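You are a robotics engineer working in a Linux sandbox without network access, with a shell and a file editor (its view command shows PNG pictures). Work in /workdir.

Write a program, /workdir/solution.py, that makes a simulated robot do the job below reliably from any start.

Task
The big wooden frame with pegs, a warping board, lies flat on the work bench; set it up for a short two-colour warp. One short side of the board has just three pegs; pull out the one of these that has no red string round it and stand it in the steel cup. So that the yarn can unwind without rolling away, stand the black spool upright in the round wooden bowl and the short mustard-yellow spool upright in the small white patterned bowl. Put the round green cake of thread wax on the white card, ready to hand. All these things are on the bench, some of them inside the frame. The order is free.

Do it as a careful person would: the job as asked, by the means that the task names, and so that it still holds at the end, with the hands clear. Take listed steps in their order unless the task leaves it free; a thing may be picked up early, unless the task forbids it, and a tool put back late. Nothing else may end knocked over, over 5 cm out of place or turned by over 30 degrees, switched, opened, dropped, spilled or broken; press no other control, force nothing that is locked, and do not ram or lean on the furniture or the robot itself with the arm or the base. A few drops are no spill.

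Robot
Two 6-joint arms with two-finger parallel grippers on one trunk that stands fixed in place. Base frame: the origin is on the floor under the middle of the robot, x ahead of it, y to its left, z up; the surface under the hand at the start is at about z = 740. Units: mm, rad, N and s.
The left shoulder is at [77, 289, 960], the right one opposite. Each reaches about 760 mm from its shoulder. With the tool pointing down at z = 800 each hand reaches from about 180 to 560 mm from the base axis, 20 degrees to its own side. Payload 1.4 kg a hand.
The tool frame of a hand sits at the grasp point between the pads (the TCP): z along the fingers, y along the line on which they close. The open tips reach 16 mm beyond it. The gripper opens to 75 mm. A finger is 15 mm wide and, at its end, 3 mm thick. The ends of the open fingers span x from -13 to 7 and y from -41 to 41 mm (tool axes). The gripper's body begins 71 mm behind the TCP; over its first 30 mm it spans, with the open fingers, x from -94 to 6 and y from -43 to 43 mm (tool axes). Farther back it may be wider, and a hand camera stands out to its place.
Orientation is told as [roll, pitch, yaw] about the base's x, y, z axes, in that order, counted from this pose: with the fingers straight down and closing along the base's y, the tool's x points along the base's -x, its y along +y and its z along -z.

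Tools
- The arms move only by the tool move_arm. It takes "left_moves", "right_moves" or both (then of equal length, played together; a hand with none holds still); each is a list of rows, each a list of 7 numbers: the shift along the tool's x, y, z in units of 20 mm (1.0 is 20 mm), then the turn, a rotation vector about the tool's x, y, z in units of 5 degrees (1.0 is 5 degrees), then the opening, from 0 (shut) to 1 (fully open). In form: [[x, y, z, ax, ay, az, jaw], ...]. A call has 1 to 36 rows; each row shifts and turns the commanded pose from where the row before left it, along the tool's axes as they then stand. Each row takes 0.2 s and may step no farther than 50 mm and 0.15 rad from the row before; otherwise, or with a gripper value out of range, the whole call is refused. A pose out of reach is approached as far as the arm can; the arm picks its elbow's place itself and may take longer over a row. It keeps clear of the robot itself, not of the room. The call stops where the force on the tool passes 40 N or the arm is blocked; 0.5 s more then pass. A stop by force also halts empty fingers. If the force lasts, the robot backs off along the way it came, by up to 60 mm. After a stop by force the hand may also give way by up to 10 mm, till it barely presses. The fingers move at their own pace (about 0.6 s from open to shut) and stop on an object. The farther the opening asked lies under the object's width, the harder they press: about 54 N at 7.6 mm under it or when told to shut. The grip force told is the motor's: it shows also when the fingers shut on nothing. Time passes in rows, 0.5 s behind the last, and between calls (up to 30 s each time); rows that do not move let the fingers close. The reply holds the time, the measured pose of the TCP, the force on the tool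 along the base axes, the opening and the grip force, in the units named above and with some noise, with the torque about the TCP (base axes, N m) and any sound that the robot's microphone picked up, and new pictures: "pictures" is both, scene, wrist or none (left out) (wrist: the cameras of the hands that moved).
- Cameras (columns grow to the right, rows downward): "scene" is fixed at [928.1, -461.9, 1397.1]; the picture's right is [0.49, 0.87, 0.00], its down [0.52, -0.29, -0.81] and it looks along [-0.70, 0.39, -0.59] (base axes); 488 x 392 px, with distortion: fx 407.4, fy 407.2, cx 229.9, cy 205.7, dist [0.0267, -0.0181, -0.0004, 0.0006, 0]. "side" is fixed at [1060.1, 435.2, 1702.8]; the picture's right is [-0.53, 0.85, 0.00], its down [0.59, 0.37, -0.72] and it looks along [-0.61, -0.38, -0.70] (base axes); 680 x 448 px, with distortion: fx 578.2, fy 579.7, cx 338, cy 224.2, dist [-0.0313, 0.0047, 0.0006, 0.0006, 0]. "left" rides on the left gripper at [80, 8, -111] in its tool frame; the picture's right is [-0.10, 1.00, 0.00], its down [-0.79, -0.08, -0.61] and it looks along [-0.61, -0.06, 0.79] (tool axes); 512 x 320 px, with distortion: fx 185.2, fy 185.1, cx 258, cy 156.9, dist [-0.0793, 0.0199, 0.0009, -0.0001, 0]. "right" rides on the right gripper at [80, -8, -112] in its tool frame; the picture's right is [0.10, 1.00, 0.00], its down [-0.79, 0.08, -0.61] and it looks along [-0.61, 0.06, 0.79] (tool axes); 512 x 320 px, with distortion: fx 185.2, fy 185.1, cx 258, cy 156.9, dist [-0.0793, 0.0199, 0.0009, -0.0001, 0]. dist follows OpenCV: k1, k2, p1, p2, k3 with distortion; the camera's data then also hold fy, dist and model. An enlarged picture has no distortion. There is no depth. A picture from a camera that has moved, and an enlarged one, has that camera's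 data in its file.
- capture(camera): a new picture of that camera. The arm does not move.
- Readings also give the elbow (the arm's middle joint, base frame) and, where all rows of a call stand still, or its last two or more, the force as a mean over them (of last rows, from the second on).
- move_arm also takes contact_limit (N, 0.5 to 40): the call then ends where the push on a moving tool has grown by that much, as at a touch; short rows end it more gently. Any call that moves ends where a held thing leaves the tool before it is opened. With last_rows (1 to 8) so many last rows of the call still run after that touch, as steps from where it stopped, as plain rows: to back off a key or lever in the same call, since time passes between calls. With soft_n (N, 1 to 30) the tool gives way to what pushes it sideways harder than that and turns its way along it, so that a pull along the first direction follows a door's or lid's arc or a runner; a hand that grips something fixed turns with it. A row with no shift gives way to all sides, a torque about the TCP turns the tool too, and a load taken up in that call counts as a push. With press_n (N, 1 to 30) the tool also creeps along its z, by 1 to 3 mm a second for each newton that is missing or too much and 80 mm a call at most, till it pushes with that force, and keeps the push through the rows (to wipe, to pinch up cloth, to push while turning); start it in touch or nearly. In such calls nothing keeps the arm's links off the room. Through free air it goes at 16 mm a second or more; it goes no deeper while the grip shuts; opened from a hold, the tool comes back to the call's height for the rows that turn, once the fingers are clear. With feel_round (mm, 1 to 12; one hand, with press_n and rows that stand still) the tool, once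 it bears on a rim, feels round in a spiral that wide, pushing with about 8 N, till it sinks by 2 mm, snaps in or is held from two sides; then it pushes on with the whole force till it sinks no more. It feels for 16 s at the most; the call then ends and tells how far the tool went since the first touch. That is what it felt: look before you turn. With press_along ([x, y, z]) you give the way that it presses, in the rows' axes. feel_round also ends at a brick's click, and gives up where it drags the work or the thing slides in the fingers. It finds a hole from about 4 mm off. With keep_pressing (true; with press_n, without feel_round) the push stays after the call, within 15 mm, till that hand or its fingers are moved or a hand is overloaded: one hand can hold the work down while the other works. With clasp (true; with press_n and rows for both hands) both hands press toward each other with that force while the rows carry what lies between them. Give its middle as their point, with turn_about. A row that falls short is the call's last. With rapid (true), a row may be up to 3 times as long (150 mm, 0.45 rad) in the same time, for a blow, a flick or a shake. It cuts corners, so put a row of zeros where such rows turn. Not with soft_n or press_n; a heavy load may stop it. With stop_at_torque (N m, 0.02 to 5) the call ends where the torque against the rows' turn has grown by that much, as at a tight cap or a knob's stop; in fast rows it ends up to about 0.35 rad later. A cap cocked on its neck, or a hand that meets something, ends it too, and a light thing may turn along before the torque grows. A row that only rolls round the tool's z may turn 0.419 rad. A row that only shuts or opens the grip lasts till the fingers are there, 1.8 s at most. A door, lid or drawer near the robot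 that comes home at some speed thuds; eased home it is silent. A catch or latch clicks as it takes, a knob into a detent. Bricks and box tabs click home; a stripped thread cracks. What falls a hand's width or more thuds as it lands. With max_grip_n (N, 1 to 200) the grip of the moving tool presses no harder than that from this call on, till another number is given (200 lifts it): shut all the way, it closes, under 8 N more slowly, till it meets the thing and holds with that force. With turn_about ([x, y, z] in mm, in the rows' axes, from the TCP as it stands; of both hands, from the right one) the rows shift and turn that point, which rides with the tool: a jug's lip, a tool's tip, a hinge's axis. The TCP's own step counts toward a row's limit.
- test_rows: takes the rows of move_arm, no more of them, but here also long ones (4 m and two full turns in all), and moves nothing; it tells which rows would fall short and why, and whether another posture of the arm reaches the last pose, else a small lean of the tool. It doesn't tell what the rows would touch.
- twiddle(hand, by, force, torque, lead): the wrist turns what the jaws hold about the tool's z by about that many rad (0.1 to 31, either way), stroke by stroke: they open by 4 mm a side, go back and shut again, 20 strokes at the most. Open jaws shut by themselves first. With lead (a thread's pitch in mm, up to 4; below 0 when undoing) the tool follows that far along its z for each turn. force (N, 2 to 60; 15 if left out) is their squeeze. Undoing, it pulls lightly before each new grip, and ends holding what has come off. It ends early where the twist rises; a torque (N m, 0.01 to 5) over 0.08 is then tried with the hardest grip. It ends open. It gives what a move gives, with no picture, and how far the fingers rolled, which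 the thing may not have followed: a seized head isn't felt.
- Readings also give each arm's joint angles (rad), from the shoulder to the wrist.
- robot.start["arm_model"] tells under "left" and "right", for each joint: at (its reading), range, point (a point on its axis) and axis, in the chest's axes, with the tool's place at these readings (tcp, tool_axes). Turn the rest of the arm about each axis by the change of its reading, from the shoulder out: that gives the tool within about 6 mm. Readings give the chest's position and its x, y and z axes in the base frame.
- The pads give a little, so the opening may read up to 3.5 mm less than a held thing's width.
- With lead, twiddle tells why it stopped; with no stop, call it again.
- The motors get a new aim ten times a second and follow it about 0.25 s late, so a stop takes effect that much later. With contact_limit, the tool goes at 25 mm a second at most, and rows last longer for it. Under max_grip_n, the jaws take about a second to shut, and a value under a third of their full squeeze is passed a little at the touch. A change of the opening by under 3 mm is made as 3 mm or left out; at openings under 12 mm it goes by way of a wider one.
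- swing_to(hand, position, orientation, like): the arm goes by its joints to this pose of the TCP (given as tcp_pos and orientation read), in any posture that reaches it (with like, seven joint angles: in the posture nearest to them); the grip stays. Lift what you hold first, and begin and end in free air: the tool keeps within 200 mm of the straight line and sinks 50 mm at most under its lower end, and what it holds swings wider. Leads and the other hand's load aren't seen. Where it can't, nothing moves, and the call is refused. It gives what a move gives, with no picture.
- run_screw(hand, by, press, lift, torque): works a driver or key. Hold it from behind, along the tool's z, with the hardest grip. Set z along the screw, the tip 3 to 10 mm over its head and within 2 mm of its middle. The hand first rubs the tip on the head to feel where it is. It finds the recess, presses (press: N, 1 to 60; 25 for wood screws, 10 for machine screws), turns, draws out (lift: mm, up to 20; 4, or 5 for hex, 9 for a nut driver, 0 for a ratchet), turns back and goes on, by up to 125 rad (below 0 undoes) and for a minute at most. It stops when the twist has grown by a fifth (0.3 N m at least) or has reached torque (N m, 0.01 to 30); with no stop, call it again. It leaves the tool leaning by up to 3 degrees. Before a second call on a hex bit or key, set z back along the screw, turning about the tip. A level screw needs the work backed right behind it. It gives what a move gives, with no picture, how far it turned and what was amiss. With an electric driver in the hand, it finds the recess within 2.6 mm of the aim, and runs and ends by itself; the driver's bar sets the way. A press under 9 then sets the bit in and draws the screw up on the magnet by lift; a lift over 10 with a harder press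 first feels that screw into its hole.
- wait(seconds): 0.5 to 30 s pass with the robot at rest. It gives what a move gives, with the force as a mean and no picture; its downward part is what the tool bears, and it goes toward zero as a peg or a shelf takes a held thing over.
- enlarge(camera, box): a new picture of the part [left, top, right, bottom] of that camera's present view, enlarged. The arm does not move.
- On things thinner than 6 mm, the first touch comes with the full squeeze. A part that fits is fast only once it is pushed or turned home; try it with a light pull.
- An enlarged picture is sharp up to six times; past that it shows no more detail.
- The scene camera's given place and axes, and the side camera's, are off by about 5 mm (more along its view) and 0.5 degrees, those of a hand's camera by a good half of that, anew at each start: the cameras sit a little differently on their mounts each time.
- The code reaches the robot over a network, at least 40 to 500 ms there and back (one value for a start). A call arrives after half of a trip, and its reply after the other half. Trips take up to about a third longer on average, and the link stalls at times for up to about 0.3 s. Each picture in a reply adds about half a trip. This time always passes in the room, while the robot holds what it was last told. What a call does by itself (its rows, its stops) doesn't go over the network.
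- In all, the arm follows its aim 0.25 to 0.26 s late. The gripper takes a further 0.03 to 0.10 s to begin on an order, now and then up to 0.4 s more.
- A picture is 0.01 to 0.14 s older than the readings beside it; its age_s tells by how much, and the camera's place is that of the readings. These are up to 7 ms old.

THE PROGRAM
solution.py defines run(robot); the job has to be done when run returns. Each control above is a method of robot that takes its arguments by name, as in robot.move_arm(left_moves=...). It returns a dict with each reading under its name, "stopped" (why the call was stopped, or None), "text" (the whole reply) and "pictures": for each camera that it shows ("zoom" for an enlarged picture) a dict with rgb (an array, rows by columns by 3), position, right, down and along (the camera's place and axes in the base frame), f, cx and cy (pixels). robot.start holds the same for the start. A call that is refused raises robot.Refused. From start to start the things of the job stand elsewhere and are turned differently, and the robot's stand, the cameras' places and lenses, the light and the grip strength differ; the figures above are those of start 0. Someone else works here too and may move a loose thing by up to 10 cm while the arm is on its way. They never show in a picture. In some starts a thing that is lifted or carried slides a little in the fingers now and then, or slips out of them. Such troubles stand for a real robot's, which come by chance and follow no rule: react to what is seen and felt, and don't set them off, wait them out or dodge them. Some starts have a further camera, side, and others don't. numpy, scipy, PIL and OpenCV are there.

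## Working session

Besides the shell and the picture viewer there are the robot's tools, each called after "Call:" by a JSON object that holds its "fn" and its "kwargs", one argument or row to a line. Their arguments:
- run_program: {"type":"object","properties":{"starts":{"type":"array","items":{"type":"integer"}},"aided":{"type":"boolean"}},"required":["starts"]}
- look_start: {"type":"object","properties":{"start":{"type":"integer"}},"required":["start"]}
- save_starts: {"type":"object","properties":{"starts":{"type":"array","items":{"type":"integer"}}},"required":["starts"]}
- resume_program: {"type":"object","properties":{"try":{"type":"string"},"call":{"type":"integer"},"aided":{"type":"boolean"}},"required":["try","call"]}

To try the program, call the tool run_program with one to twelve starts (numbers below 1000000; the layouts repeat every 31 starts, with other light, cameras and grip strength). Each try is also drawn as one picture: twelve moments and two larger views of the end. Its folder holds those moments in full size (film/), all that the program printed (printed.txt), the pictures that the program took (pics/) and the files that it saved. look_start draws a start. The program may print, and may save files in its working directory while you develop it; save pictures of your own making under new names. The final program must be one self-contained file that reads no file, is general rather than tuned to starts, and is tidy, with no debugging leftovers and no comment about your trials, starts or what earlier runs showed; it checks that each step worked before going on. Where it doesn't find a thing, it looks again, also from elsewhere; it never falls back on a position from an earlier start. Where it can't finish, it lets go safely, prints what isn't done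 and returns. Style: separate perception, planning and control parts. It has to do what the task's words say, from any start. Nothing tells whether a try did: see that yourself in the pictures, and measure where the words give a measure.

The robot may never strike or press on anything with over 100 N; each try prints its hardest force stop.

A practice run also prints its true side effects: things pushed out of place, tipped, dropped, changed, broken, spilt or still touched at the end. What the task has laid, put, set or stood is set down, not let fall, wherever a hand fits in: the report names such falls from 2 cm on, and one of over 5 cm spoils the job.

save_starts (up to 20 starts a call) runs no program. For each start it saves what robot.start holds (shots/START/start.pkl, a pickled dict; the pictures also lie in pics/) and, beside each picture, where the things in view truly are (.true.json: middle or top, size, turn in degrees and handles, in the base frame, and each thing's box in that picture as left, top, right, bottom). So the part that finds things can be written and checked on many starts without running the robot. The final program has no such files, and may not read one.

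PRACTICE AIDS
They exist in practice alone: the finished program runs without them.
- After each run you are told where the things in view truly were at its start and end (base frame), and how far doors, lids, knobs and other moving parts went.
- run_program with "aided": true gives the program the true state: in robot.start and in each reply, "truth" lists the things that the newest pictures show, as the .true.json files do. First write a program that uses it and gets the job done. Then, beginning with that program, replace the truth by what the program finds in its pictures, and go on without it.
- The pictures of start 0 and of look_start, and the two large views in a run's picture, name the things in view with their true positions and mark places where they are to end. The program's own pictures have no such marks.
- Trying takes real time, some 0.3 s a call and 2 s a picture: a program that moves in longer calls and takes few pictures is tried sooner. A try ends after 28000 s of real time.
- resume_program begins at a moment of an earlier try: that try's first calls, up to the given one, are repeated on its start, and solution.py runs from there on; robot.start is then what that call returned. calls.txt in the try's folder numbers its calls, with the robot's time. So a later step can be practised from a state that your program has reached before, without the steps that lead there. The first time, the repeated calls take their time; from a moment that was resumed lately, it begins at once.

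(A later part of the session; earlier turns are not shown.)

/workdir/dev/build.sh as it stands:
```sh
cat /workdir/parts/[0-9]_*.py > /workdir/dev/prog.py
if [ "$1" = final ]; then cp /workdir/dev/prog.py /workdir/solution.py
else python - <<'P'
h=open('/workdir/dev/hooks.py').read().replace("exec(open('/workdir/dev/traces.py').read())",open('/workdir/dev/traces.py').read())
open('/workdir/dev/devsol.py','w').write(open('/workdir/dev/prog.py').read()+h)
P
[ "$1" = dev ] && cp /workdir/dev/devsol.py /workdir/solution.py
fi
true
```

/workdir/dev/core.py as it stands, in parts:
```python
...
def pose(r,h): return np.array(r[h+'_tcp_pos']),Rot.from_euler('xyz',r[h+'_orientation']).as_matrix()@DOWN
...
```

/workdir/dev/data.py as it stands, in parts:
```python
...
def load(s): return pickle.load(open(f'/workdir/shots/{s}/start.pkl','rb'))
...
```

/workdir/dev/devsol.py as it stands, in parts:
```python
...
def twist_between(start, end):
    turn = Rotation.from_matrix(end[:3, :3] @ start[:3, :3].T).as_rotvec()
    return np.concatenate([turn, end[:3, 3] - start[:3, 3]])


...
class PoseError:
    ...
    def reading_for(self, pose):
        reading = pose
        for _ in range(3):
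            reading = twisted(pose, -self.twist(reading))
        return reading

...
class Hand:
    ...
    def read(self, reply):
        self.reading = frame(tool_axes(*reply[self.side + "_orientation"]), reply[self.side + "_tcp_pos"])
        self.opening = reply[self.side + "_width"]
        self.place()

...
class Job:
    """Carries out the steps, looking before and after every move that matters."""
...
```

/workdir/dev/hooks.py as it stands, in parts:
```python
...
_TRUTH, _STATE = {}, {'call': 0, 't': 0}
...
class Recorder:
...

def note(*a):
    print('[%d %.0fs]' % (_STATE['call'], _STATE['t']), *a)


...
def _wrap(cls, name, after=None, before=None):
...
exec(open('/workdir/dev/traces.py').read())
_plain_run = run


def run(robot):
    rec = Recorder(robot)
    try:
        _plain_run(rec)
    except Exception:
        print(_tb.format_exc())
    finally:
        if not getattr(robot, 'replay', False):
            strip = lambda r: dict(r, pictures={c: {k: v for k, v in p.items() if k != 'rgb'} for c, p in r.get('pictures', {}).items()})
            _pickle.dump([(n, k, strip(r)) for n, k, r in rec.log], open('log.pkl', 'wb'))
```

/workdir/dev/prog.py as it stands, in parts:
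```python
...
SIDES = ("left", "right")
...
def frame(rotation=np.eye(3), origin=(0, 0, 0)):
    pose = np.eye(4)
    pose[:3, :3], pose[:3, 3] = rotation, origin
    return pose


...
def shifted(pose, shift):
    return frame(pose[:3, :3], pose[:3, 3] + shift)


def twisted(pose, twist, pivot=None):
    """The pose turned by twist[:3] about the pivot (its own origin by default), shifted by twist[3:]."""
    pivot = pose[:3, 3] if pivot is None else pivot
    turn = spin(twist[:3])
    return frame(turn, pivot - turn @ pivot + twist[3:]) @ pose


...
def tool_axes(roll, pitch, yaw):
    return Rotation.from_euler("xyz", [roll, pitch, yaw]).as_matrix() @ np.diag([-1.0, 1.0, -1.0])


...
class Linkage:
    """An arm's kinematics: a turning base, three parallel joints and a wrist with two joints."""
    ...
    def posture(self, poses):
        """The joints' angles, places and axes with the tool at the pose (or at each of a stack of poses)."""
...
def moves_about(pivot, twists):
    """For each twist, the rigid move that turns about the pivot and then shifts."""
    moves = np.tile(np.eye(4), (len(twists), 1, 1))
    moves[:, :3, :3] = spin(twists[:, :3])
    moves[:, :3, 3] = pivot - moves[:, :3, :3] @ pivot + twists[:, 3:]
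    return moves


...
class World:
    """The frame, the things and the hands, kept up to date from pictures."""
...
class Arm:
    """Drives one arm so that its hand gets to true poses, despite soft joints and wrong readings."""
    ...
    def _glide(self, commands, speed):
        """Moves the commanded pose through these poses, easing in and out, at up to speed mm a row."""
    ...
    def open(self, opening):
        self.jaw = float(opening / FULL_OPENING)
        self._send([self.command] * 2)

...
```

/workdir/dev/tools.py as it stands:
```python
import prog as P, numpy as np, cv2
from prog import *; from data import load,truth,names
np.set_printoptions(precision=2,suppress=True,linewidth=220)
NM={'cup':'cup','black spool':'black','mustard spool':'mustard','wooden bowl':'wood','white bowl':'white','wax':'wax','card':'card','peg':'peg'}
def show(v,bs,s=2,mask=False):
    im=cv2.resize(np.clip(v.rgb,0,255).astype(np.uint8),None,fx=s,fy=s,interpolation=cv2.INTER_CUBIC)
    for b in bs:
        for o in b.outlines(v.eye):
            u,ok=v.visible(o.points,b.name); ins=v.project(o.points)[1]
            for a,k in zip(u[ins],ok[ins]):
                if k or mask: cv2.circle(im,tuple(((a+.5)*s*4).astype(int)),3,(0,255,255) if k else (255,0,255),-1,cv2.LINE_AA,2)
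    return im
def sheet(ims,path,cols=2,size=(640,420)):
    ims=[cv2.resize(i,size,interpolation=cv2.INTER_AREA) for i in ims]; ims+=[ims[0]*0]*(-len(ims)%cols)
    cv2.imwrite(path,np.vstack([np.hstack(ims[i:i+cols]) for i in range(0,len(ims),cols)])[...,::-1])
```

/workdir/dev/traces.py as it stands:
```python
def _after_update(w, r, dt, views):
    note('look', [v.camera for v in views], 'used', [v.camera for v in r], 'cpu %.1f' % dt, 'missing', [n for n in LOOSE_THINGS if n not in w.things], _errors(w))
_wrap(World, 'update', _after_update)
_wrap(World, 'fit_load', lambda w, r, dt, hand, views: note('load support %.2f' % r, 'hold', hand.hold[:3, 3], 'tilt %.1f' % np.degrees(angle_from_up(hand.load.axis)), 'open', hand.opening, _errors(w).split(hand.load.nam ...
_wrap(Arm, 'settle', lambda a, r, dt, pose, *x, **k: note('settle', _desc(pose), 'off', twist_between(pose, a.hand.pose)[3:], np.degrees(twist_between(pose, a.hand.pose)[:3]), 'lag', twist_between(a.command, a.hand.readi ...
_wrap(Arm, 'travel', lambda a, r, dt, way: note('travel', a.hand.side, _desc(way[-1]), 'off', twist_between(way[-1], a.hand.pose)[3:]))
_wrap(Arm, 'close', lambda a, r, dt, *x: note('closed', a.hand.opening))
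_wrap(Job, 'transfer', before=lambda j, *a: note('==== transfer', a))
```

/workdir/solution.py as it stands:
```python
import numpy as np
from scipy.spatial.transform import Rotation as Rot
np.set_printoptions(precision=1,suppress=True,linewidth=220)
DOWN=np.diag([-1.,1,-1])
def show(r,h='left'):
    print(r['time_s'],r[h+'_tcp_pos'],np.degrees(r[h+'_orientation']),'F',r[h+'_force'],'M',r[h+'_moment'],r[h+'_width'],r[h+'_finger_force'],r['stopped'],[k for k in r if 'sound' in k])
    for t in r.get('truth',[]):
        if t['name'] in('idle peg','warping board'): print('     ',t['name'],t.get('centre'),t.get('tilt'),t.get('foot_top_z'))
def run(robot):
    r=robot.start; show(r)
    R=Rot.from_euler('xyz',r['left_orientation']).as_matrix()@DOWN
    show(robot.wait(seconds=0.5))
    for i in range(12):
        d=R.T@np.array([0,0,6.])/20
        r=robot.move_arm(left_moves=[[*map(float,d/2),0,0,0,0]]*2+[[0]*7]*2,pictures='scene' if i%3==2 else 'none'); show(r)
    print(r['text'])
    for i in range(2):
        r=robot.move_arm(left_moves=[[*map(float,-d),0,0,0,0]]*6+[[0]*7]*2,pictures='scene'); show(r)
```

View /workdir/runs/006_start0/film.png

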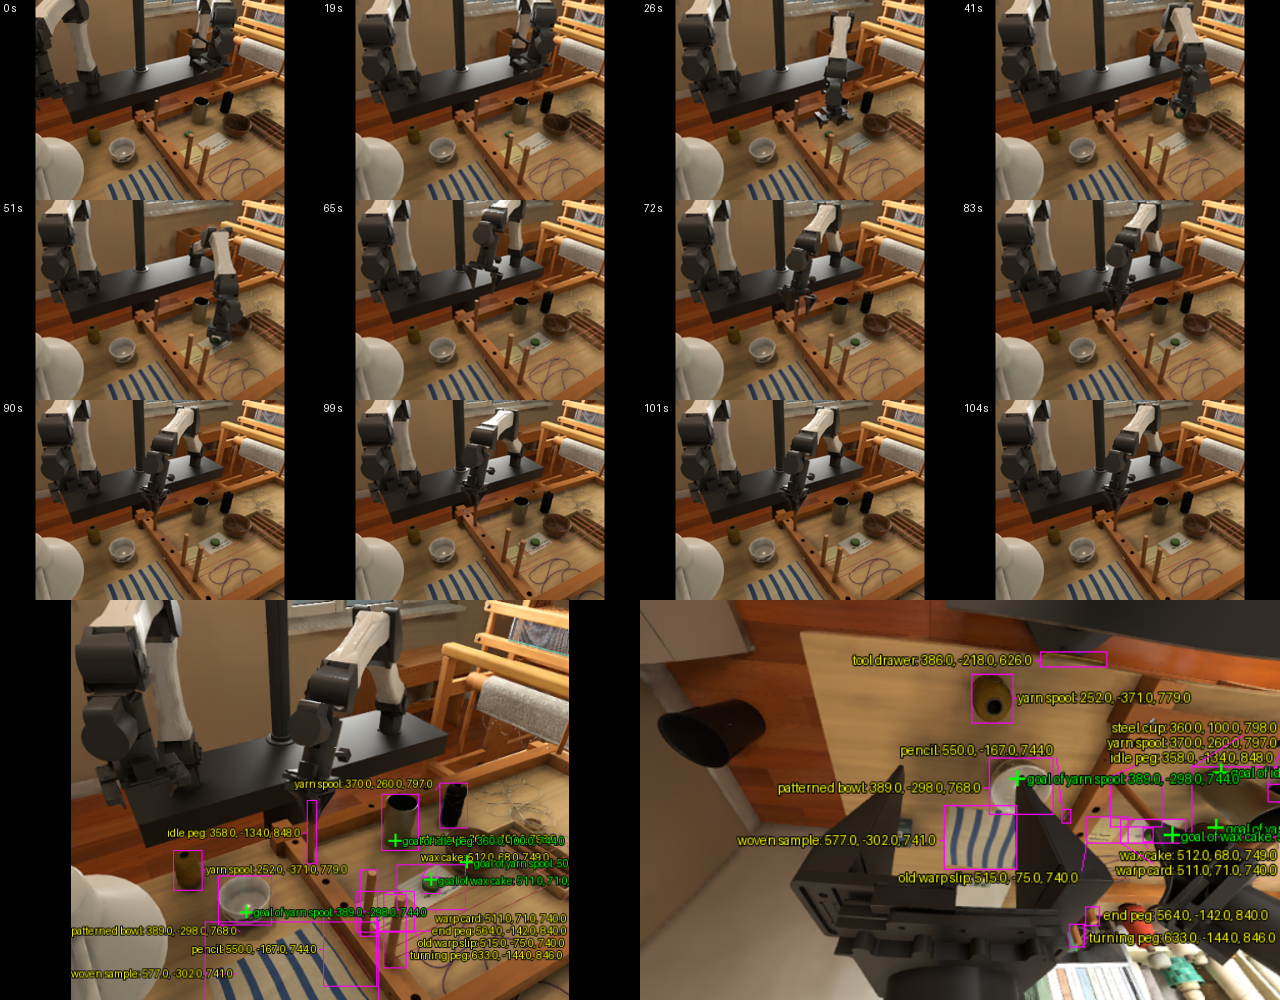

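```bash
cd /workdir; ls runs/006_start0/pics; python - <<'E'
import cv2,numpy as np,glob
fs=['runs/006_start0/film/07_83s.png','runs/006_start0/film/11_104s.png','runs/005_start0/film/'+sorted(__import__('os').listdir('runs/005_start0/film'))[-1]]
ims=[cv2.imread(f) for f in fs]; print([i.shape for i in ims])
out=[cv2.resize(i[180:392,150:420],None,fx=2.4,fy=2.4,interpolation=cv2.INTER_CUBIC) for i in ims]
cv2.imwrite('viz/a.png',np.hstack(out))
E
```

```text
091_scene.json
091_scene.png
094_scene.json
094_scene.png
097_scene.json
097_scene.png
100_scene.json
100_scene.png
101_scene.json
101_scene.png
102_scene.json
102_scene.png
[(400, 640, 3), (400, 640, 3), (400, 640, 3)]
```

View /workdir/viz/a.png

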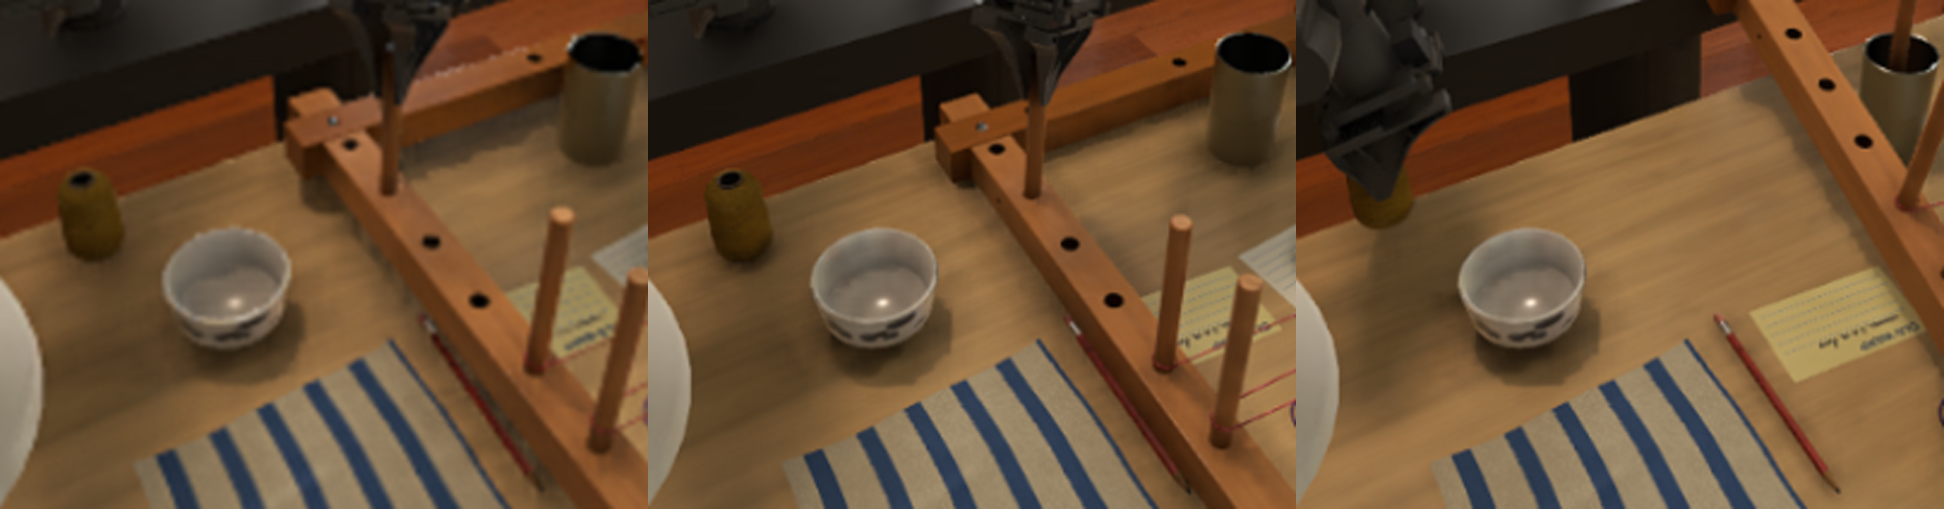

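```bash
cd /workdir; cat > dev/exp_id.py <<'E'

def run(robot):
    import pickle
    rng=np.random.default_rng(1)
    W=World(robot.start); log=[]
    for side,sg in (('left',1),('right',-1)):
        arm=Arm(robot,W,side); h=arm.hand
        def send(cmds,speed):
            rep=[]
            old=robot.move_arm
            class R:
                def move_arm(s,**k): r=old(**k); rep.append(r); return r
            arm.robot=R(); arm._glide(cmds,speed)
            r=rep[-1]; log.append((side,arm.command,{k:v for k,v in r.items() if k not in('pictures','truth')}))
        log.append((side,arm.command,{k:v for k,v in robot.start.items() if k not in('pictures','truth')}))
        for p,hd,tl in (((330,sg*330,1000),0,10),((480,sg*300,1000),-sg*10,30),((300,sg*400,1010),sg*20,10)):
            c=frame(tool_axes(0,-np.radians(tl),np.radians(hd)),p); send([c],30)
            for i in range(14):
                s=(1,1,.4,.15)[i%4]
                send([twisted(c if s==1 else arm.command,s*rng.uniform(-1,1,6)*[.12,.12,.12,25,25,25])],(12,5)[i%2])
    pickle.dump(log,open('id.pkl','wb'))
E
sh dev/build.sh; cat dev/prog.py dev/exp_id.py > solution.py
```

```text
(no output)
```

Call:
{"fn": "run_program", "kwargs": {
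  "starts": [0,40,77,115],
  "aided": true
}}

```text
start 0: the program ran to its end; ended at 156 s after 90 calls; force stops 0; side effects: none; picture: runs/007_start0/film.png
truly, at the start (base frame, mm): idle peg middle [380.0, -144.0, 863.0], turned -90.0 degrees; steel cup top [360.0, 100.0, 744.0], turned -90.0 degrees; yarn spool middle [370.0, 260.0, 797.0], turned -90.0 degrees; wooden bowl top [500.0, 190.0, 747.0], turned -90.0 degrees; yarn spool middle [252.0, -371.0, 779.0], turned 102.0 degrees; patterned bowl top [389.0, -298.0, 744.0], turned 145.0 degrees; wax cake middle [420.0, 0.0, 748.0], turned -90.0 degrees; warp card middle [510.0, 70.0, 740.0], turned -86.0 degrees; steel cup middle [360.0, 100.0, 798.0], turned -90.0 degrees; wooden bowl middle [500.0, 190.0, 770.0], turned -90.0 degrees; patterned bowl middle [389.0, -298.0, 768.0], turned 145.0 degrees; warping board middle [515.0, 295.0, 776.0], turned -90.0 degrees; old warp slip middle [515.0, -75.0, 740.0], its own corners [[483.0, -9.0, 740.0], [472.0, -135.0, 740.0], [547.0, -142.0, 740.0], [558.0, -15.0, 740.0]], 100% lying open; zero key middle [562.0, -501.0, 775.0], slid to -0.0 (shut 0.0, open 4.0); end counter middle [550.0, -520.0, 757.0], turned -90.0 degrees; count key middle [562.0, -535.0, 775.0], slid to -0.0 (shut 0.0, open 4.0)
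truly, at the end (base frame, mm): idle peg middle [380.0, -144.0, 863.0], turned -90.0 degrees; steel cup top [360.0, 100.0, 744.0], turned -90.0 degrees; yarn spool middle [370.0, 260.0, 797.0], turned -90.0 degrees; wooden bowl top [500.0, 190.0, 747.0], turned -90.0 degrees; yarn spool middle [252.0, -371.0, 779.0], turned 102.0 degrees; patterned bowl top [389.0, -298.0, 744.0], turned 145.0 degrees; wax cake middle [420.0, 0.0, 748.0], turned -90.0 degrees; warp card middle [510.0, 70.0, 740.0], turned -86.0 degrees; start ring middle [478.0, 437.0, 743.0], turned -90.0 degrees; patterned bowl middle [389.0, -298.0, 768.0], turned 145.0 degrees; warping board middle [515.0, 295.0, 776.0], turned -90.0 degrees; spare peg middle [565.0, 353.0, 753.0], turned -90.0 degrees; spare peg middle [565.0, 323.0, 753.0], turned -90.0 degrees; peg tray middle [565.0, 325.0, 754.0], turned -90.0 degrees; wooden bowl middle [500.0, 190.0, 770.0], turned -90.0 degrees; steel cup middle [360.0, 100.0, 798.0], turned -90.0 degrees
truly, parts that move: zero key slides from 0 (shut) to 4 (open) mm: -0 at the start, -0 to -0 on the way, -0 at the end; count key slides from 0 (shut) to 4 (open) mm: -0 at the start, -0 to -0 on the way, -0 at the end

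start 40: the program ran to its end; ended at 161 s after 90 calls; force stops 0; side effects: none; picture: runs/007_start40/film.png
truly, at the start (base frame, mm): idle peg middle [430.0, -194.0, 863.0], turned -90.0 degrees; steel cup top [410.0, 50.0, 744.0], turned -90.0 degrees; yarn spool middle [420.0, 210.0, 797.0], turned -90.0 degrees; wooden bowl top [550.0, 140.0, 747.0], turned -90.0 degrees; yarn spool middle [352.0, -370.0, 779.0], turned 47.0 degrees; patterned bowl top [457.0, -331.0, 744.0], turned -88.0 degrees; wax cake middle [470.0, -50.0, 748.0], turned -90.0 degrees; warp card middle [560.0, 20.0, 740.0], turned -86.0 degrees; steel cup middle [410.0, 50.0, 798.0], turned -90.0 degrees; patterned bowl middle [457.0, -331.0, 768.0], turned -88.0 degrees; wooden bowl middle [550.0, 140.0, 770.0], turned -90.0 degrees; warping board middle [565.0, 245.0, 776.0], turned -90.0 degrees; zero key middle [612.0, -551.0, 775.0], slid to -0.0 (shut 0.0, open 4.0); end counter middle [600.0, -570.0, 757.0], turned -90.0 degrees; count key middle [612.0, -585.0, 775.0], slid to -0.0 (shut 0.0, open 4.0); old warp slip middle [565.0, -125.0, 740.0], its own corners [[533.0, -59.0, 740.0], [522.0, -185.0, 740.0], [597.0, -192.0, 740.0], [608.0, -65.0, 740.0]], 100% lying open
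truly, at the end (base frame, mm): idle peg middle [430.0, -194.0, 863.0], turned -90.0 degrees; steel cup top [410.0, 50.0, 744.0], turned -90.0 degrees; yarn spool middle [420.0, 210.0, 797.0], turned -90.0 degrees; wooden bowl top [550.0, 140.0, 747.0], turned -90.0 degrees; yarn spool middle [352.0, -370.0, 779.0], turned 47.0 degrees; patterned bowl top [457.0, -331.0, 744.0], turned -88.0 degrees; wax cake middle [470.0, -50.0, 748.0], turned -90.0 degrees; warp card middle [560.0, 20.0, 740.0], turned -86.0 degrees; patterned bowl middle [457.0, -331.0, 768.0], turned -88.0 degrees; start ring middle [528.0, 387.0, 743.0], turned -90.0 degrees; idle peg middle [362.0, 693.0, 840.0], turned -90.0 degrees; idle peg middle [431.0, 693.0, 841.0], turned -90.0 degrees; warping board middle [565.0, 245.0, 776.0], turned -90.0 degrees; shuttle drawer middle [436.0, 407.0, 626.0], slid to 0.0 (shut 0.0, open 300.0); spare peg middle [615.0, 303.0, 753.0], turned -90.0 degrees; warp yarn middle [631.0, 392.0, 749.0]
truly, parts that move: zero key slides from 0 (shut) to 4 (open) mm: -0 at the start, -0 to -0 on the way, -0 at the end; count key slides from 0 (shut) to 4 (open) mm: -0 at the start, -0 to -0 on the way, -0 at the end; shuttle drawer slides from 0 (shut) to 300 (open) mm: 0 at the start, 0 to 0 on the way, 0 at the end; tool drawer slides from 0 (shut) to 300 (open) mm: 0 at the start, 0 to 0 on the way, 0 at the end

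start 77: the program ran to its end; ended at 165 s after 90 calls; force stops 0; side effects: none; picture: runs/007_start77/film.png
truly, at the start (base frame, mm): idle peg middle [480.0, -194.0, 863.0], turned -90.0 degrees; steel cup top [460.0, 50.0, 744.0], turned -90.0 degrees; yarn spool middle [470.0, 210.0, 797.0], turned -90.0 degrees; wooden bowl top [600.0, 140.0, 747.0], turned -90.0 degrees; yarn spool middle [324.0, -408.0, 779.0], turned -60.0 degrees; patterned bowl top [477.0, -416.0, 744.0], turned 64.0 degrees; wax cake middle [520.0, -50.0, 748.0], turned -90.0 degrees; warp card middle [610.0, 20.0, 740.0], turned -86.0 degrees; steel cup middle [460.0, 50.0, 798.0], turned -90.0 degrees; patterned bowl middle [477.0, -416.0, 768.0], turned 64.0 degrees; end peg middle [687.0, -195.0, 866.0], turned -90.0 degrees; old warp slip middle [615.0, -125.0, 740.0], its own corners [[583.0, -59.0, 740.0], [572.0, -185.0, 740.0], [647.0, -192.0, 740.0], [658.0, -65.0, 740.0]], 100% lying open; tool drawer middle [486.0, -268.0, 626.0], slid to 0.0 (shut 0.0, open 300.0); wooden bowl middle [600.0, 140.0, 770.0], turned -90.0 degrees; pencil middle [650.0, -215.0, 744.0], turned -2.0 degrees; warping board middle [615.0, 245.0, 776.0], turned -90.0 degrees
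truly, at the end (base frame, mm): idle peg middle [480.0, -194.0, 863.0], turned -90.0 degrees; steel cup top [460.0, 50.0, 744.0], turned -90.0 degrees; yarn spool middle [470.0, 210.0, 797.0], turned -90.0 degrees; wooden bowl top [600.0, 140.0, 747.0], turned -90.0 degrees; yarn spool middle [324.0, -408.0, 779.0], turned -60.0 degrees; patterned bowl top [477.0, -416.0, 744.0], turned 64.0 degrees; wax cake middle [520.0, -50.0, 748.0], turned -90.0 degrees; warp card middle [610.0, 20.0, 740.0], turned -86.0 degrees; patterned bowl middle [477.0, -416.0, 768.0], turned 64.0 degrees; idle peg middle [412.0, 693.0, 840.0], turned -90.0 degrees; start ring middle [578.0, 387.0, 743.0], turned -90.0 degrees; idle peg middle [481.0, 693.0, 841.0], turned -90.0 degrees; shuttle drawer middle [486.0, 407.0, 626.0], slid to 0.0 (shut 0.0, open 300.0); warping board middle [615.0, 245.0, 776.0], turned -90.0 degrees; steel cup middle [460.0, 50.0, 798.0], turned -90.0 degrees; spare peg middle [665.0, 303.0, 753.0], turned -90.0 degrees
truly, parts that move: tool drawer slides from 0 (shut) to 300 (open) mm: 0 at the start, 0 to 0 on the way, 0 at the end; shuttle drawer slides from 0 (shut) to 300 (open) mm: 0 at the start, 0 to 0 on the way, 0 at the end

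start 115: the program ran to its end; ended at 149 s after 90 calls; force stops 0; side effects: none; picture: runs/007_start115/film.png
truly, at the start (base frame, mm): idle peg middle [480.0, -144.0, 863.0], turned -90.0 degrees; steel cup top [460.0, 100.0, 744.0], turned -90.0 degrees; yarn spool middle [470.0, 260.0, 797.0], turned -90.0 degrees; wooden bowl top [600.0, 190.0, 747.0], turned -90.0 degrees; yarn spool middle [357.0, -355.0, 779.0], turned -41.0 degrees; patterned bowl top [471.0, -267.0, 744.0], turned 94.0 degrees; wax cake middle [520.0, 0.0, 748.0], turned -90.0 degrees; warp card middle [610.0, 70.0, 740.0], turned -86.0 degrees; steel cup middle [460.0, 100.0, 798.0], turned -90.0 degrees; wooden bowl middle [600.0, 190.0, 770.0], turned -90.0 degrees; patterned bowl middle [471.0, -267.0, 768.0], turned 94.0 degrees; warping board middle [615.0, 295.0, 776.0], turned -90.0 degrees
truly, at the end (base frame, mm): idle peg middle [480.0, -144.0, 863.0], turned -90.0 degrees; steel cup top [460.0, 100.0, 744.0], turned -90.0 degrees; yarn spool middle [470.0, 260.0, 797.0], turned -90.0 degrees; wooden bowl top [600.0, 190.0, 747.0], turned -90.0 degrees; yarn spool middle [357.0, -355.0, 779.0], turned -41.0 degrees; patterned bowl top [471.0, -267.0, 744.0], turned 94.0 degrees; wax cake middle [520.0, 0.0, 748.0], turned -90.0 degrees; warp card middle [610.0, 70.0, 740.0], turned -86.0 degrees; patterned bowl middle [471.0, -267.0, 768.0], turned 94.0 degrees; start ring middle [578.0, 437.0, 743.0], turned -90.0 degrees; idle peg middle [412.0, 743.0, 840.0], turned -90.0 degrees; warping board middle [615.0, 295.0, 776.0], turned -90.0 degrees; steel cup middle [460.0, 100.0, 798.0], turned -90.0 degrees; shuttle drawer middle [487.0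, 457.0, 626.0], slid to 0.0 (shut 0.0, open 300.0); idle peg middle [481.0, 743.0, 841.0], turned -90.0 degrees; wooden bowl middle [600.0, 190.0, 770.0], turned -90.0 degrees
truly, parts that move: shuttle drawer slides from 0 (shut) to 300 (open) mm: 0 at the start, 0 to 0 on the way, 0 at the end; tool drawer slides from 0 (shut) to 300 (open) mm: 0 at the start, 0 to 0 on the way, 0 at the end; zero key slides from 0 (shut) to 4 (open) mm: -0 at the start, -0 to -0 on the way, -0 at the end; count key slides from 0 (shut) to 4 (open) mm: -0 at the start, -0 to -0 on the way, -0 at the end
```

```bash
ls /workdir/runs /workdir/runs/007*
```

```text
/workdir/runs:
003_start0
004_start24
005_start0
006_start0
007_start0
007_start115
007_start40
007_start77

/workdir/runs/007_start0:
calls.txt
film
film.png
id.pkl
pics
printed.txt
solution.py

/workdir/runs/007_start115:
calls.txt
film
film.png
id.pkl
pics
printed.txt
solution.py

/workdir/runs/007_start40:
calls.txt
film
film.png
id.pkl
pics
printed.txt
solution.py

/workdir/runs/007_start77:
calls.txt
film
film.png
id.pkl
pics
printed.txt
solution.py
```

```bash
cd /workdir/dev; cat > t_fric.py <<'E'
from tools import *; import pickle,sys
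from scipy.optimize import least_squares
np.set_printoptions(precision=3,suppress=True,linewidth=220)
import matplotlib
E
python -c "import matplotlib" 2>&1; cat > t_fric.py <<'E'
from tools import *; import pickle,sys
from scipy.optimize import least_squares
np.set_printoptions(precision=3,suppress=True,linewidth=220)
d0=load(0)
ims=[]
for s in (0,40,77,115):
  L=pickle.load(open(f'../runs/007_start{s}/id.pkl','rb'))
  for side in SIDES:
    l=[x for x in L if x[0]==side]; K=Linkage(l[0][2],side)
    rd=np.array([frame(tool_axes(*r[side+'_orientation']),r[side+'_tcp_pos']) for _,_,r in l]); cm=np.array([c for _,c,_ in l])
    q=K.posture(rd).angles; dq=np.diff(q,axis=0)
    P_=K.posture(rd); J=np.concatenate([P_.axes,np.cross(P_.axes,rd[:,None,:3,3]-P_.points)/1000],-1)
    tau=np.einsum('nji,ni->nj',J,np.array([r[side+'_moment']+r[side+'_force'] for _,_,r in l]))
    def lag(x): return K.posture(np.array([moves_about(cm[0,:3,3],x[None])[0]@c for c in cm])).angles-q
    def res(x):
        e=lag(x[:6]); return np.concatenate([((e*x[6:12]+tau)/[.15,.2,.2,.06,.04,.03]).ravel(),x[:3]/.02,x[3:6]/10])
    x=least_squares(res,np.r_[np.zeros(6),80,80,80,10,10,10],x_scale=[.01]*3+[3]*3+[10]*6).x
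    e=lag(x[:6])[1:]; print(s,side,'off',x[:6],'kp',x[6:],'rms',np.sqrt(np.mean(res(x)**2)).round(2),'start ori',l[0][2][side+'_orientation'])
    mv=np.abs(dq)>.004; out=[]
    for j in range(6):
        A=np.c_[np.sign(dq[mv[:,j],j]),np.ones(mv[:,j].sum())]; c,*_=np.linalg.lstsq(A,e[mv[:,j],j],rcond=None); out.append([*c,np.std(A@c-e[mv[:,j],j])])
    print('    f',np.array(out)[:,0]*1e3,'b',np.array(out)[:,1]*1e3,'sd',np.array(out)[:,2]*1e3)
    if side=='left':
      row=[]
      for j in range(6):
        im=np.full((240,260,3),255,np.uint8); cv2.line(im,(130,0),(130,240),(200,)*3); cv2.line(im,(0,120),(260,120),(200,)*3)
        for k in range(len(dq)): cv2.circle(im,(int(130+np.sign(dq[k,j])*np.sqrt(abs(dq[k,j]))*250),int(120-e[k,j]*3500)),3,[(255,0,0),(0,160,0),(0,0,255)][k//15],-1)
        row.append(im)
      ims.append(np.hstack(row))
cv2.imwrite('../viz/a.png',np.vstack(ims))
E
python t_fric.py
```

```text
Traceback (most recent call last):
  File "<string>", line 1, in <module>
    import matplotlib
ModuleNotFoundError: No module named 'matplotlib'
0 left off [ 0.002  0.004 -0.001  0.504  0.933 -1.36 ] kp [ 33.757 -26.533 108.438 -82.148  -2.004   8.439] rms 5.33 start ori [-0.01, -0.004, -0.003]
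    f [4.035 8.722 7.136 5.765 4.675 5.467] b [-0.242  4.192 -3.291 -0.256  0.925  0.67 ] sd [1.938 3.912 4.3   2.569 2.879 2.805]
0 right off [ 0.001  0.001 -0.006 -0.596  1.233  0.592] kp [ 31.297 -30.558 103.584 -65.9    -5.864   3.035] rms 5.59 start ori [-0.012, 0.002, -0.005]
    f [3.727 8.424 8.691 6.018 5.98  5.102] b [ 0.981  2.699 -4.887  2.351 -2.055  8.218] sd [1.935 4.399 4.363 3.98  4.276 3.234]
40 left off [  0.22   -0.05   -0.027  21.956   9.204 -40.445] kp [  0.018  -4.816   3.475 -31.936   0.001   0.259] rms 6.06 start ori [-0.002, -0.007, 0.0]
    f [-3.165 18.809 11.555 10.71   3.936 23.799] b [-139.05    36.518 -114.783    3.623  226.313  -35.784] sd [25.304 32.653 16.135 13.905 11.91  58.34 ]
40 right off [-0.005 -0.03  -0.    -0.92  -0.042  7.441] kp [ 15.354   4.297 109.061 -50.938  -3.698   7.304] rms 6.01 start ori [-0.012, 0.003, -0.005]
    f [4.302 7.856 7.113 4.443 6.433 5.964] b [ -2.332 -31.038  -4.457   2.794  -0.028  -0.552] sd [4.233 4.821 4.099 2.807 6.908 3.667]
77 left off [ 0.029 -0.145  0.     1.541  3.152 20.981] kp [  4.249   1.311  26.174 -97.146  -1.358   1.395] rms 5.59 start ori [-0.004, -0.009, -0.003]
    f [11.004  8.094  7.833  6.022  2.76   4.441] b [  10.881 -121.416  -26.852    2.027   -4.016   14.949] sd [20.367  4.769  5.308  4.686 32.891 10.868]
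77 right off [-0.008  0.005 -0.002 -0.476 -0.601 -0.644] kp [ 30.448 -19.856 121.371 -37.098  -1.268   5.414] rms 6.03 start ori [0.002, 0.014, 0.0]
    f [2.489 8.026 6.163 4.765 5.743 4.589] b [ 1.946  0.318 -1.373  1.437 -9.528  2.93 ] sd [2.007 3.54  4.485 3.986 2.579 3.776]
115 left off [ 0.001  0.003 -0.001  0.617  0.421 -1.725] kp [ 40.754 -26.594 102.144 -68.298  -2.575   8.659] rms 5.99 start ori [-0.008, 0.002, -0.003]
    f [3.467 9.349 8.54  6.946 6.359 4.53 ] b [-0.693  6.602 -5.084  0.608  1.525  1.443] sd [2.332 3.471 4.638 3.881 3.337 2.762]
115 right off [-0.032  0.009 -0.034 -4.555 -0.447  4.949] kp [ 11.157 -17.595 103.433 -54.611  -0.42    0.835] rms 5.82 start ori [-0.012, 0.003, -0.005]
    f [ 3.049 10.746  8.514  5.31   5.635  3.867] b [  1.213   2.136  -3.574   1.933 -41.413  28.288] sd [ 6.203  8.394  5.105  4.079  4.696 13.465]
```

View /workdir/viz/a.png

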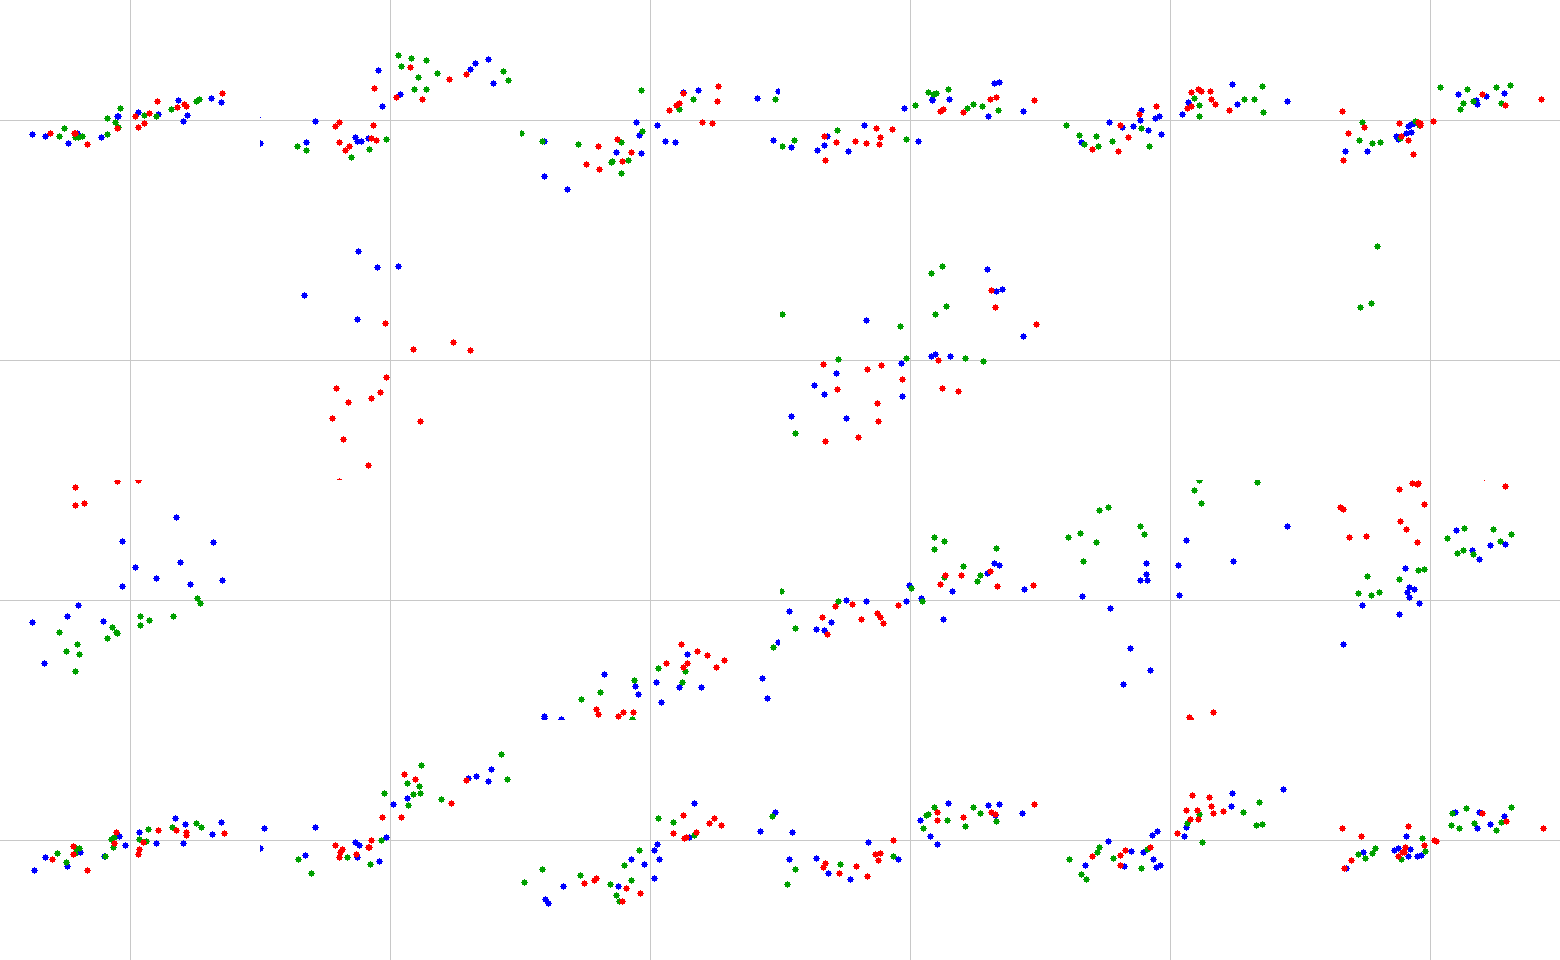

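```bash
cd /workdir/dev; cat > t_k.py <<'E'
from tools import *
np.set_printoptions(precision=3,suppress=True,linewidth=220)
K=Linkage(load(0),'left')
r0=frame(tool_axes(*np.radians([2.4,-36.4,-54.5])),[374,-158,931.3]); c0=shifted(r0,[2.1,-1.1,6.3])
for k,p,o,F,M in ((3,[374.9,-158.9,936.3],[2.4,-35.7,-54.5],[-3,4.7,-7.7],[-.31,-.27,.05]),(5,[375.4,-159.7,937],[2.4,-34.8,-54.5],[-3.1,4.2,-12.2],[-.41,-.34,.06]),(7,[358.1,-152,918.1],[1.3,-29,-55.2],[-5.9,6.1,-16.3],[-.52,-.47,-.02]),(12,[359.1,-151.8,944.3],[1.4,-27.5,-55.2],[-7,8,-18],[-.57,-.37,0]),(6,[358,-151.2,919.3],[1.4,-28.6,-55.2],[8.6,-16.5,-5.4],[-.07,-.05,0])):
    r=frame(tool_axes(*np.radians(o)),p); c=shifted(c0,[0,0,6*k]); P_=K.posture(r)
    J=np.concatenate([P_.axes,np.cross(P_.axes,r[:3,3]-P_.points)/1000],-1)
    print('e',K.posture(c).angles-P_.angles,'tau',-J@np.r_[M,F],'unit up',J[:,5])
print(J)
for kp in ([80,80,80,10,10,10],[80,80,80,40,10,10]):
    C=J.T@np.diag(1/np.array(kp))@J; print(C[:,5]*1000); print(np.linalg.inv(C)[3:,3:]/1000)
E
python t_k.py
```

```text
e [ 0.002 -0.005 -0.063  0.055 -0.001  0.002] tau [-0.153 -3.853 -3.543 -1.624 -0.061  0.028] unit up [-0.    -0.536 -0.356 -0.104  0.007  0.002]
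e [ 0.002 -0.022 -0.073  0.066 -0.     0.002] tau [ 0.04  -6.143 -4.874 -1.856  0.026  0.066] unit up [-0.    -0.537 -0.353 -0.101  0.007  0.002]
e [ 0.013 -0.045 -0.118  0.035  0.022  0.003] tau [ 0.868 -8.151 -6.547 -2.503  0.238  0.025] unit up [-0.    -0.521 -0.33  -0.078  0.005  0.001]
e [ 0.012 -0.04  -0.139  0.024  0.022  0.002] tau [ 0.77  -8.872 -7.016 -3.066  0.312  0.091] unit up [-0.    -0.522 -0.319 -0.072  0.005  0.001]
e [ 0.013 -0.058 -0.066 -0.012  0.021  0.003] tau [ 1.036 -1.972  2.418  3.973  0.358  0.12 ] unit up [-0.    -0.52  -0.328 -0.076  0.005  0.001]
[[ 0.     0.     1.     0.451  0.298 -0.   ]
 [ 0.84   0.543 -0.    -0.022  0.034 -0.52 ]
 [ 0.84   0.543 -0.    -0.12   0.186 -0.328]
 [ 0.84   0.543 -0.    -0.126  0.195 -0.076]
 [ 0.477 -0.738  0.478  0.138  0.092  0.005]
 [ 0.293 -0.379 -0.878  0.036  0.026  0.001]]
[-15.047 -10.276   0.146   1.664  -2.422   5.313]
[[ 3.491 -4.909  2.083]
 [-4.909  8.061 -3.272]
 [ 2.083 -3.272  1.721]]
[-10.251  -7.178   0.146   0.946  -1.309   4.878]
[[ 3.65  -5.17   2.371]
 [-5.17   8.486 -3.74 ]
 [ 2.371 -3.74   2.238]]
```

```bash
cd /workdir/dev; cat > t_fric2.py <<'E'
from tools import *; import pickle,sys
from scipy.optimize import least_squares
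np.set_printoptions(precision=3,suppress=True,linewidth=220)
for s in (0,40,115):
  L=pickle.load(open(f'../runs/007_start{s}/id.pkl','rb'))
  for side in SIDES:
    l=[x for x in L if x[0]==side]; K=Linkage(l[0][2],side)
    rd=np.array([frame(tool_axes(*r[side+'_orientation']),r[side+'_tcp_pos']) for _,_,r in l]); cm=np.array([c for _,c,_ in l])
    q=K.posture(rd).angles
    P_=K.posture(rd); J=np.concatenate([P_.axes,np.cross(P_.axes,rd[:,None,:3,3]-P_.points)/1000],-1)
    w=np.array([r[side+'_moment']+r[side+'_force'] for _,_,r in l])
    def lag(x): return K.posture(moves_about(cm[0,:3,3],x[None])[0]@cm).angles-q
    for mode in ('damp','pos'):
      def res(x):
        tau=lag(x[:6])*x[6:12]+x[14:20]
        if mode=='damp':
            lam=np.diag([x[12]**2]*3+[x[13]**2]*3)
            pred=-np.linalg.solve(np.swapaxes(J,1,2)@J+lam,np.einsum('nji,nj->ni',J,tau)[...,None])[...,0]
        else:
            Jv=J[:,:3,3:]; pred=np.zeros_like(w); pred[:,3:]=-np.linalg.solve(Jv,tau[:,:3,None])[...,0]; pred[:,:3]=-np.linalg.solve(J[:,3:,:3],tau[:,3:,None])[...,0]
        return np.concatenate([((pred-w)/[.03,.03,.03,.5,.5,.5]).ravel(),x[:3]/.005,x[3:6]/2,x[14:]/.3])
      x=least_squares(res,np.r_[np.zeros(6),80,80,80,10,10,10,.1,.02,np.zeros(6)],x_scale=[.01]*3+[3]*3+[10]*6+[.1,.02]+[.1]*6).x
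      print(s,side,mode,'kp',x[6:12].round(1),'lam',x[12:14],'b',x[14:],'rms',np.sqrt(np.mean(res(x)[:-12].reshape(-1,6)**2,0)).round(2),'w sd',w.std(0).round(2))
E
python t_fric2.py
```

```text
0 left damp kp [ 61.4  35.2 205.3 -13.8  39.8  81.8] lam [3.371 0.174] b [ 0.052 -0.152  0.7    0.026 -0.085 -0.142] rms [1.05 1.27 1.02 4.4  2.27 2.81] w sd [0.04 0.04 0.05 3.33 1.27 2.01]
0 left pos kp [31.7 -1.9 81.8  4.3  4.8  5.9] lam [40.562 -2.268] b [ 0.013 -0.107  0.822  0.004 -0.003 -0.015] rms [0.96 1.11 0.95 4.54 2.37 3.42] w sd [0.04 0.04 0.05 3.33 1.27 2.01]
0 right damp kp [ 64.   39.  215.9 -13.1  26.8  76.1] lam [3.125 0.193] b [ 0.022  0.011  0.21   0.034 -0.01  -0.146] rms [1.16 1.8  1.   4.22 1.87 3.33] w sd [0.04 0.05 0.05 3.46 1.05 2.28]
0 right pos kp [35.4 -2.  85.4  5.5  4.5  5.5] lam [-59.964  -1.276] b [ 0.025 -0.101 -0.168  0.026  0.001 -0.008] rms [1.04 1.28 1.   4.4  1.96 3.94] w sd [0.04 0.05 0.05 3.46 1.05 2.28]
40 left damp kp [ 56.9  40.6 183.   24.   25.5  97.2] lam [4.797 0.   ] b [ 0.17  -0.334  0.551  0.015 -0.054  0.055] rms [0.95 1.23 1.12 4.57 2.07 3.59] w sd [0.03 0.04 0.04 3.56 1.28 2.18]
40 left pos kp [37.1  2.3 80.6  3.8  3.4  4.7] lam [-127.377   50.404] b [ 0.128 -0.135 -0.105  0.045 -0.012  0.002] rms [0.94 1.09 1.11 5.07 2.18 3.96] w sd [0.03 0.04 0.04 3.56 1.28 2.18]
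40 right damp kp [ 74.3  58.6 265.5  55.3  47.2 103.4] lam [3.455 0.211] b [ 0.09   0.002 -0.394  0.311  0.054  0.134] rms [1.15 1.65 1.15 4.39 1.78 3.06] w sd [0.05 0.05 0.05 3.33 1.09 2.17]
40 right pos kp [30.2 -0.5 91.8  6.3  6.1  6.3] lam [-7.935  6.15 ] b [ 0.117 -0.128 -1.324  0.107  0.     0.023] rms [0.94 1.34 1.1  4.46 1.94 3.84] w sd [0.05 0.05 0.05 3.33 1.09 2.17]
115 left damp kp [ 79.6  53.1 243.2  21.1  46.3  78.6] lam [3.21  0.194] b [ 0.091 -0.247  0.022  0.127 -0.051  0.172] rms [1.2  1.76 1.39 4.51 1.86 3.08] w sd [0.05 0.06 0.05 3.76 1.26 2.28]
115 left pos kp [38.8 -4.6 87.7  5.7  6.4  5.3] lam [-18.686  -1.152] b [ 0.03  -0.086 -0.539  0.065  0.005  0.007] rms [0.98 1.4  1.25 4.89 1.78 3.88] w sd [0.05 0.06 0.05 3.76 1.26 2.28]
115 right damp kp [ 84.5  55.9 260.6  49.8  51.   93.6] lam [3.115 0.221] b [ 0.053 -0.228 -0.251  0.09   0.07  -0.035] rms [1.04 1.18 1.26 3.99 1.53 2.43] w sd [0.05 0.04 0.05 3.43 1.   2.05]
115 right pos kp [43.8  2.6 84.4  5.8  6.1  6.1] lam [34.716  2.215] b [ 0.077 -0.004 -0.895  0.069  0.009  0.005] rms [0.87 0.91 1.22 4.31 1.53 3.47] w sd [0.05 0.04 0.05 3.43 1.   2.05]
```

```bash
cd /workdir; python - <<'E'
h=open('dev/hooks.py').read()
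a=h.index('_plain_run = run')
h=h[:a]+'''_plain_run = run


def load_log(name):
    import glob
    from PIL import Image
    folder = '/workdir/runs/' + name
    log = _pickle.load(open(folder + '/log.pkl', 'rb'))
    files = {}
    for f in sorted(glob.glob(folder + '/pics/*.png')):
        files.setdefault(f.rsplit('_', 1)[1][:-4], []).append(f)
    for _, _, reply in log:
        for camera, picture in reply.get('pictures', {}).items():
            picture['rgb'] = np.array(Image.open(files[camera].pop(0)).convert('RGB'))
    return log


class Replay:
    """Plays a recorded try up to a call, then hands over to the live robot (if any)."""
    def __init__(self, name, upto=None, live=None):
        self.log, self.live, self.at = load_log(name), live, 0
        self.upto = upto or len(self.log) - 1
        self.start, self.replay = self.log[0][2], live is None
        self.Refused = live.Refused if live else type('Refused', (Exception,), {})

    def __getattr__(self, name):
        def call(**kw):
            if self.at >= self.upto:
                if not self.live:
                    raise SystemExit('replay over')
                return getattr(self.live, name)(**kw)
            self.at += 1
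            n, k, reply = self.log[self.at]
            if n != name or k.get('camera') != kw.get('camera'):
                raise SystemExit('replay differs at %d: %s %s, recorded %s %s' % (self.at, name, kw.get('camera'), n, k.get('camera')))
            _STATE['quiet'] = bool(self.live) and self.at < self.upto
            return reply
        return call


RESUME = None


def run(robot):
    if RESUME and not getattr(robot, 'replay', False):
        _STATE['quiet'] = True
        robot = Replay(*RESUME, live=robot)
    rec = Recorder(robot)
    try:
        _plain_run(rec)
    except Exception:
        print(_tb.format_exc())
    finally:
        if not getattr(robot, 'replay', False) and not RESUME:
            strip = lambda r: dict(r, pictures={c: {k: v for k, v in p.items() if k != 'rgb'} for c, p in r.get('pictures', {}).items()})
            _pickle.dump([(n, k, strip(r)) for n, k, r in rec.log], open('log.pkl', 'wb'))
'''
h=h.replace("def note(*a):\n    print(","def note(*a):\n    if not _STATE.get('quiet'):\n        print(")
h=h.replace("if not getattr(robot, 'replay', False) and","if getattr(robot, 'replay', False) is not True and").replace("if RESUME and not getattr(robot, 'replay', False):","if RESUME and getattr(robot, 'replay', False) is not True:")
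open('dev/hooks.py','w').write(h)
E
cat > dev/exp_pull.py <<'E'

STEPS = (("peg", "cup"),)
VAR = dict(angle=0.2, lead=16, dither=0)
def _pull(self, arm):
    hand, peg = arm.hand, arm.hand.load
    start, axis, pivot = hand.pose, peg.axis, peg.middle
    for stroke in range(24):
        risen = (hand.pose[:3, 3] - start[:3, 3]) @ axis
        if risen > 45: break
        aim = twisted(start, np.r_[(-1) ** stroke * VAR['angle'] * axis, (risen + VAR['lead']) * axis], pivot)
        arm._glide([hand.error.reading_for(aim)], 8)
        r = self.robot.log[-1][2]; t = _TRUTH['peg']
        note('stroke', stroke, 'off', twist_between(aim, hand.pose)[3:], np.degrees(twist_between(aim, hand.pose)[:3]), 'F', r[hand.side + '_force'], r[hand.side + '_moment'], 'peg', t['centre'], t['tilt'], t['yaw'])
    raise Exception('stop')
_close = Arm.close
def _watch(self, *a): raise Exception('x')
_settle = Arm.settle
def _s(arm, *a, **k):
    if arm.hand.load: _pull(JOB[0], arm)
    return _settle(arm, *a, **k)
Arm.settle = _s
JOB = []
_wrap(Job, 'run', before=lambda j: JOB.append(j))
Job.tell_pegs_apart = lambda j: None
E
sh dev/build.sh; cat dev/devsol.py dev/exp_pull.py > solution.py
```

```text
(no output)
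```

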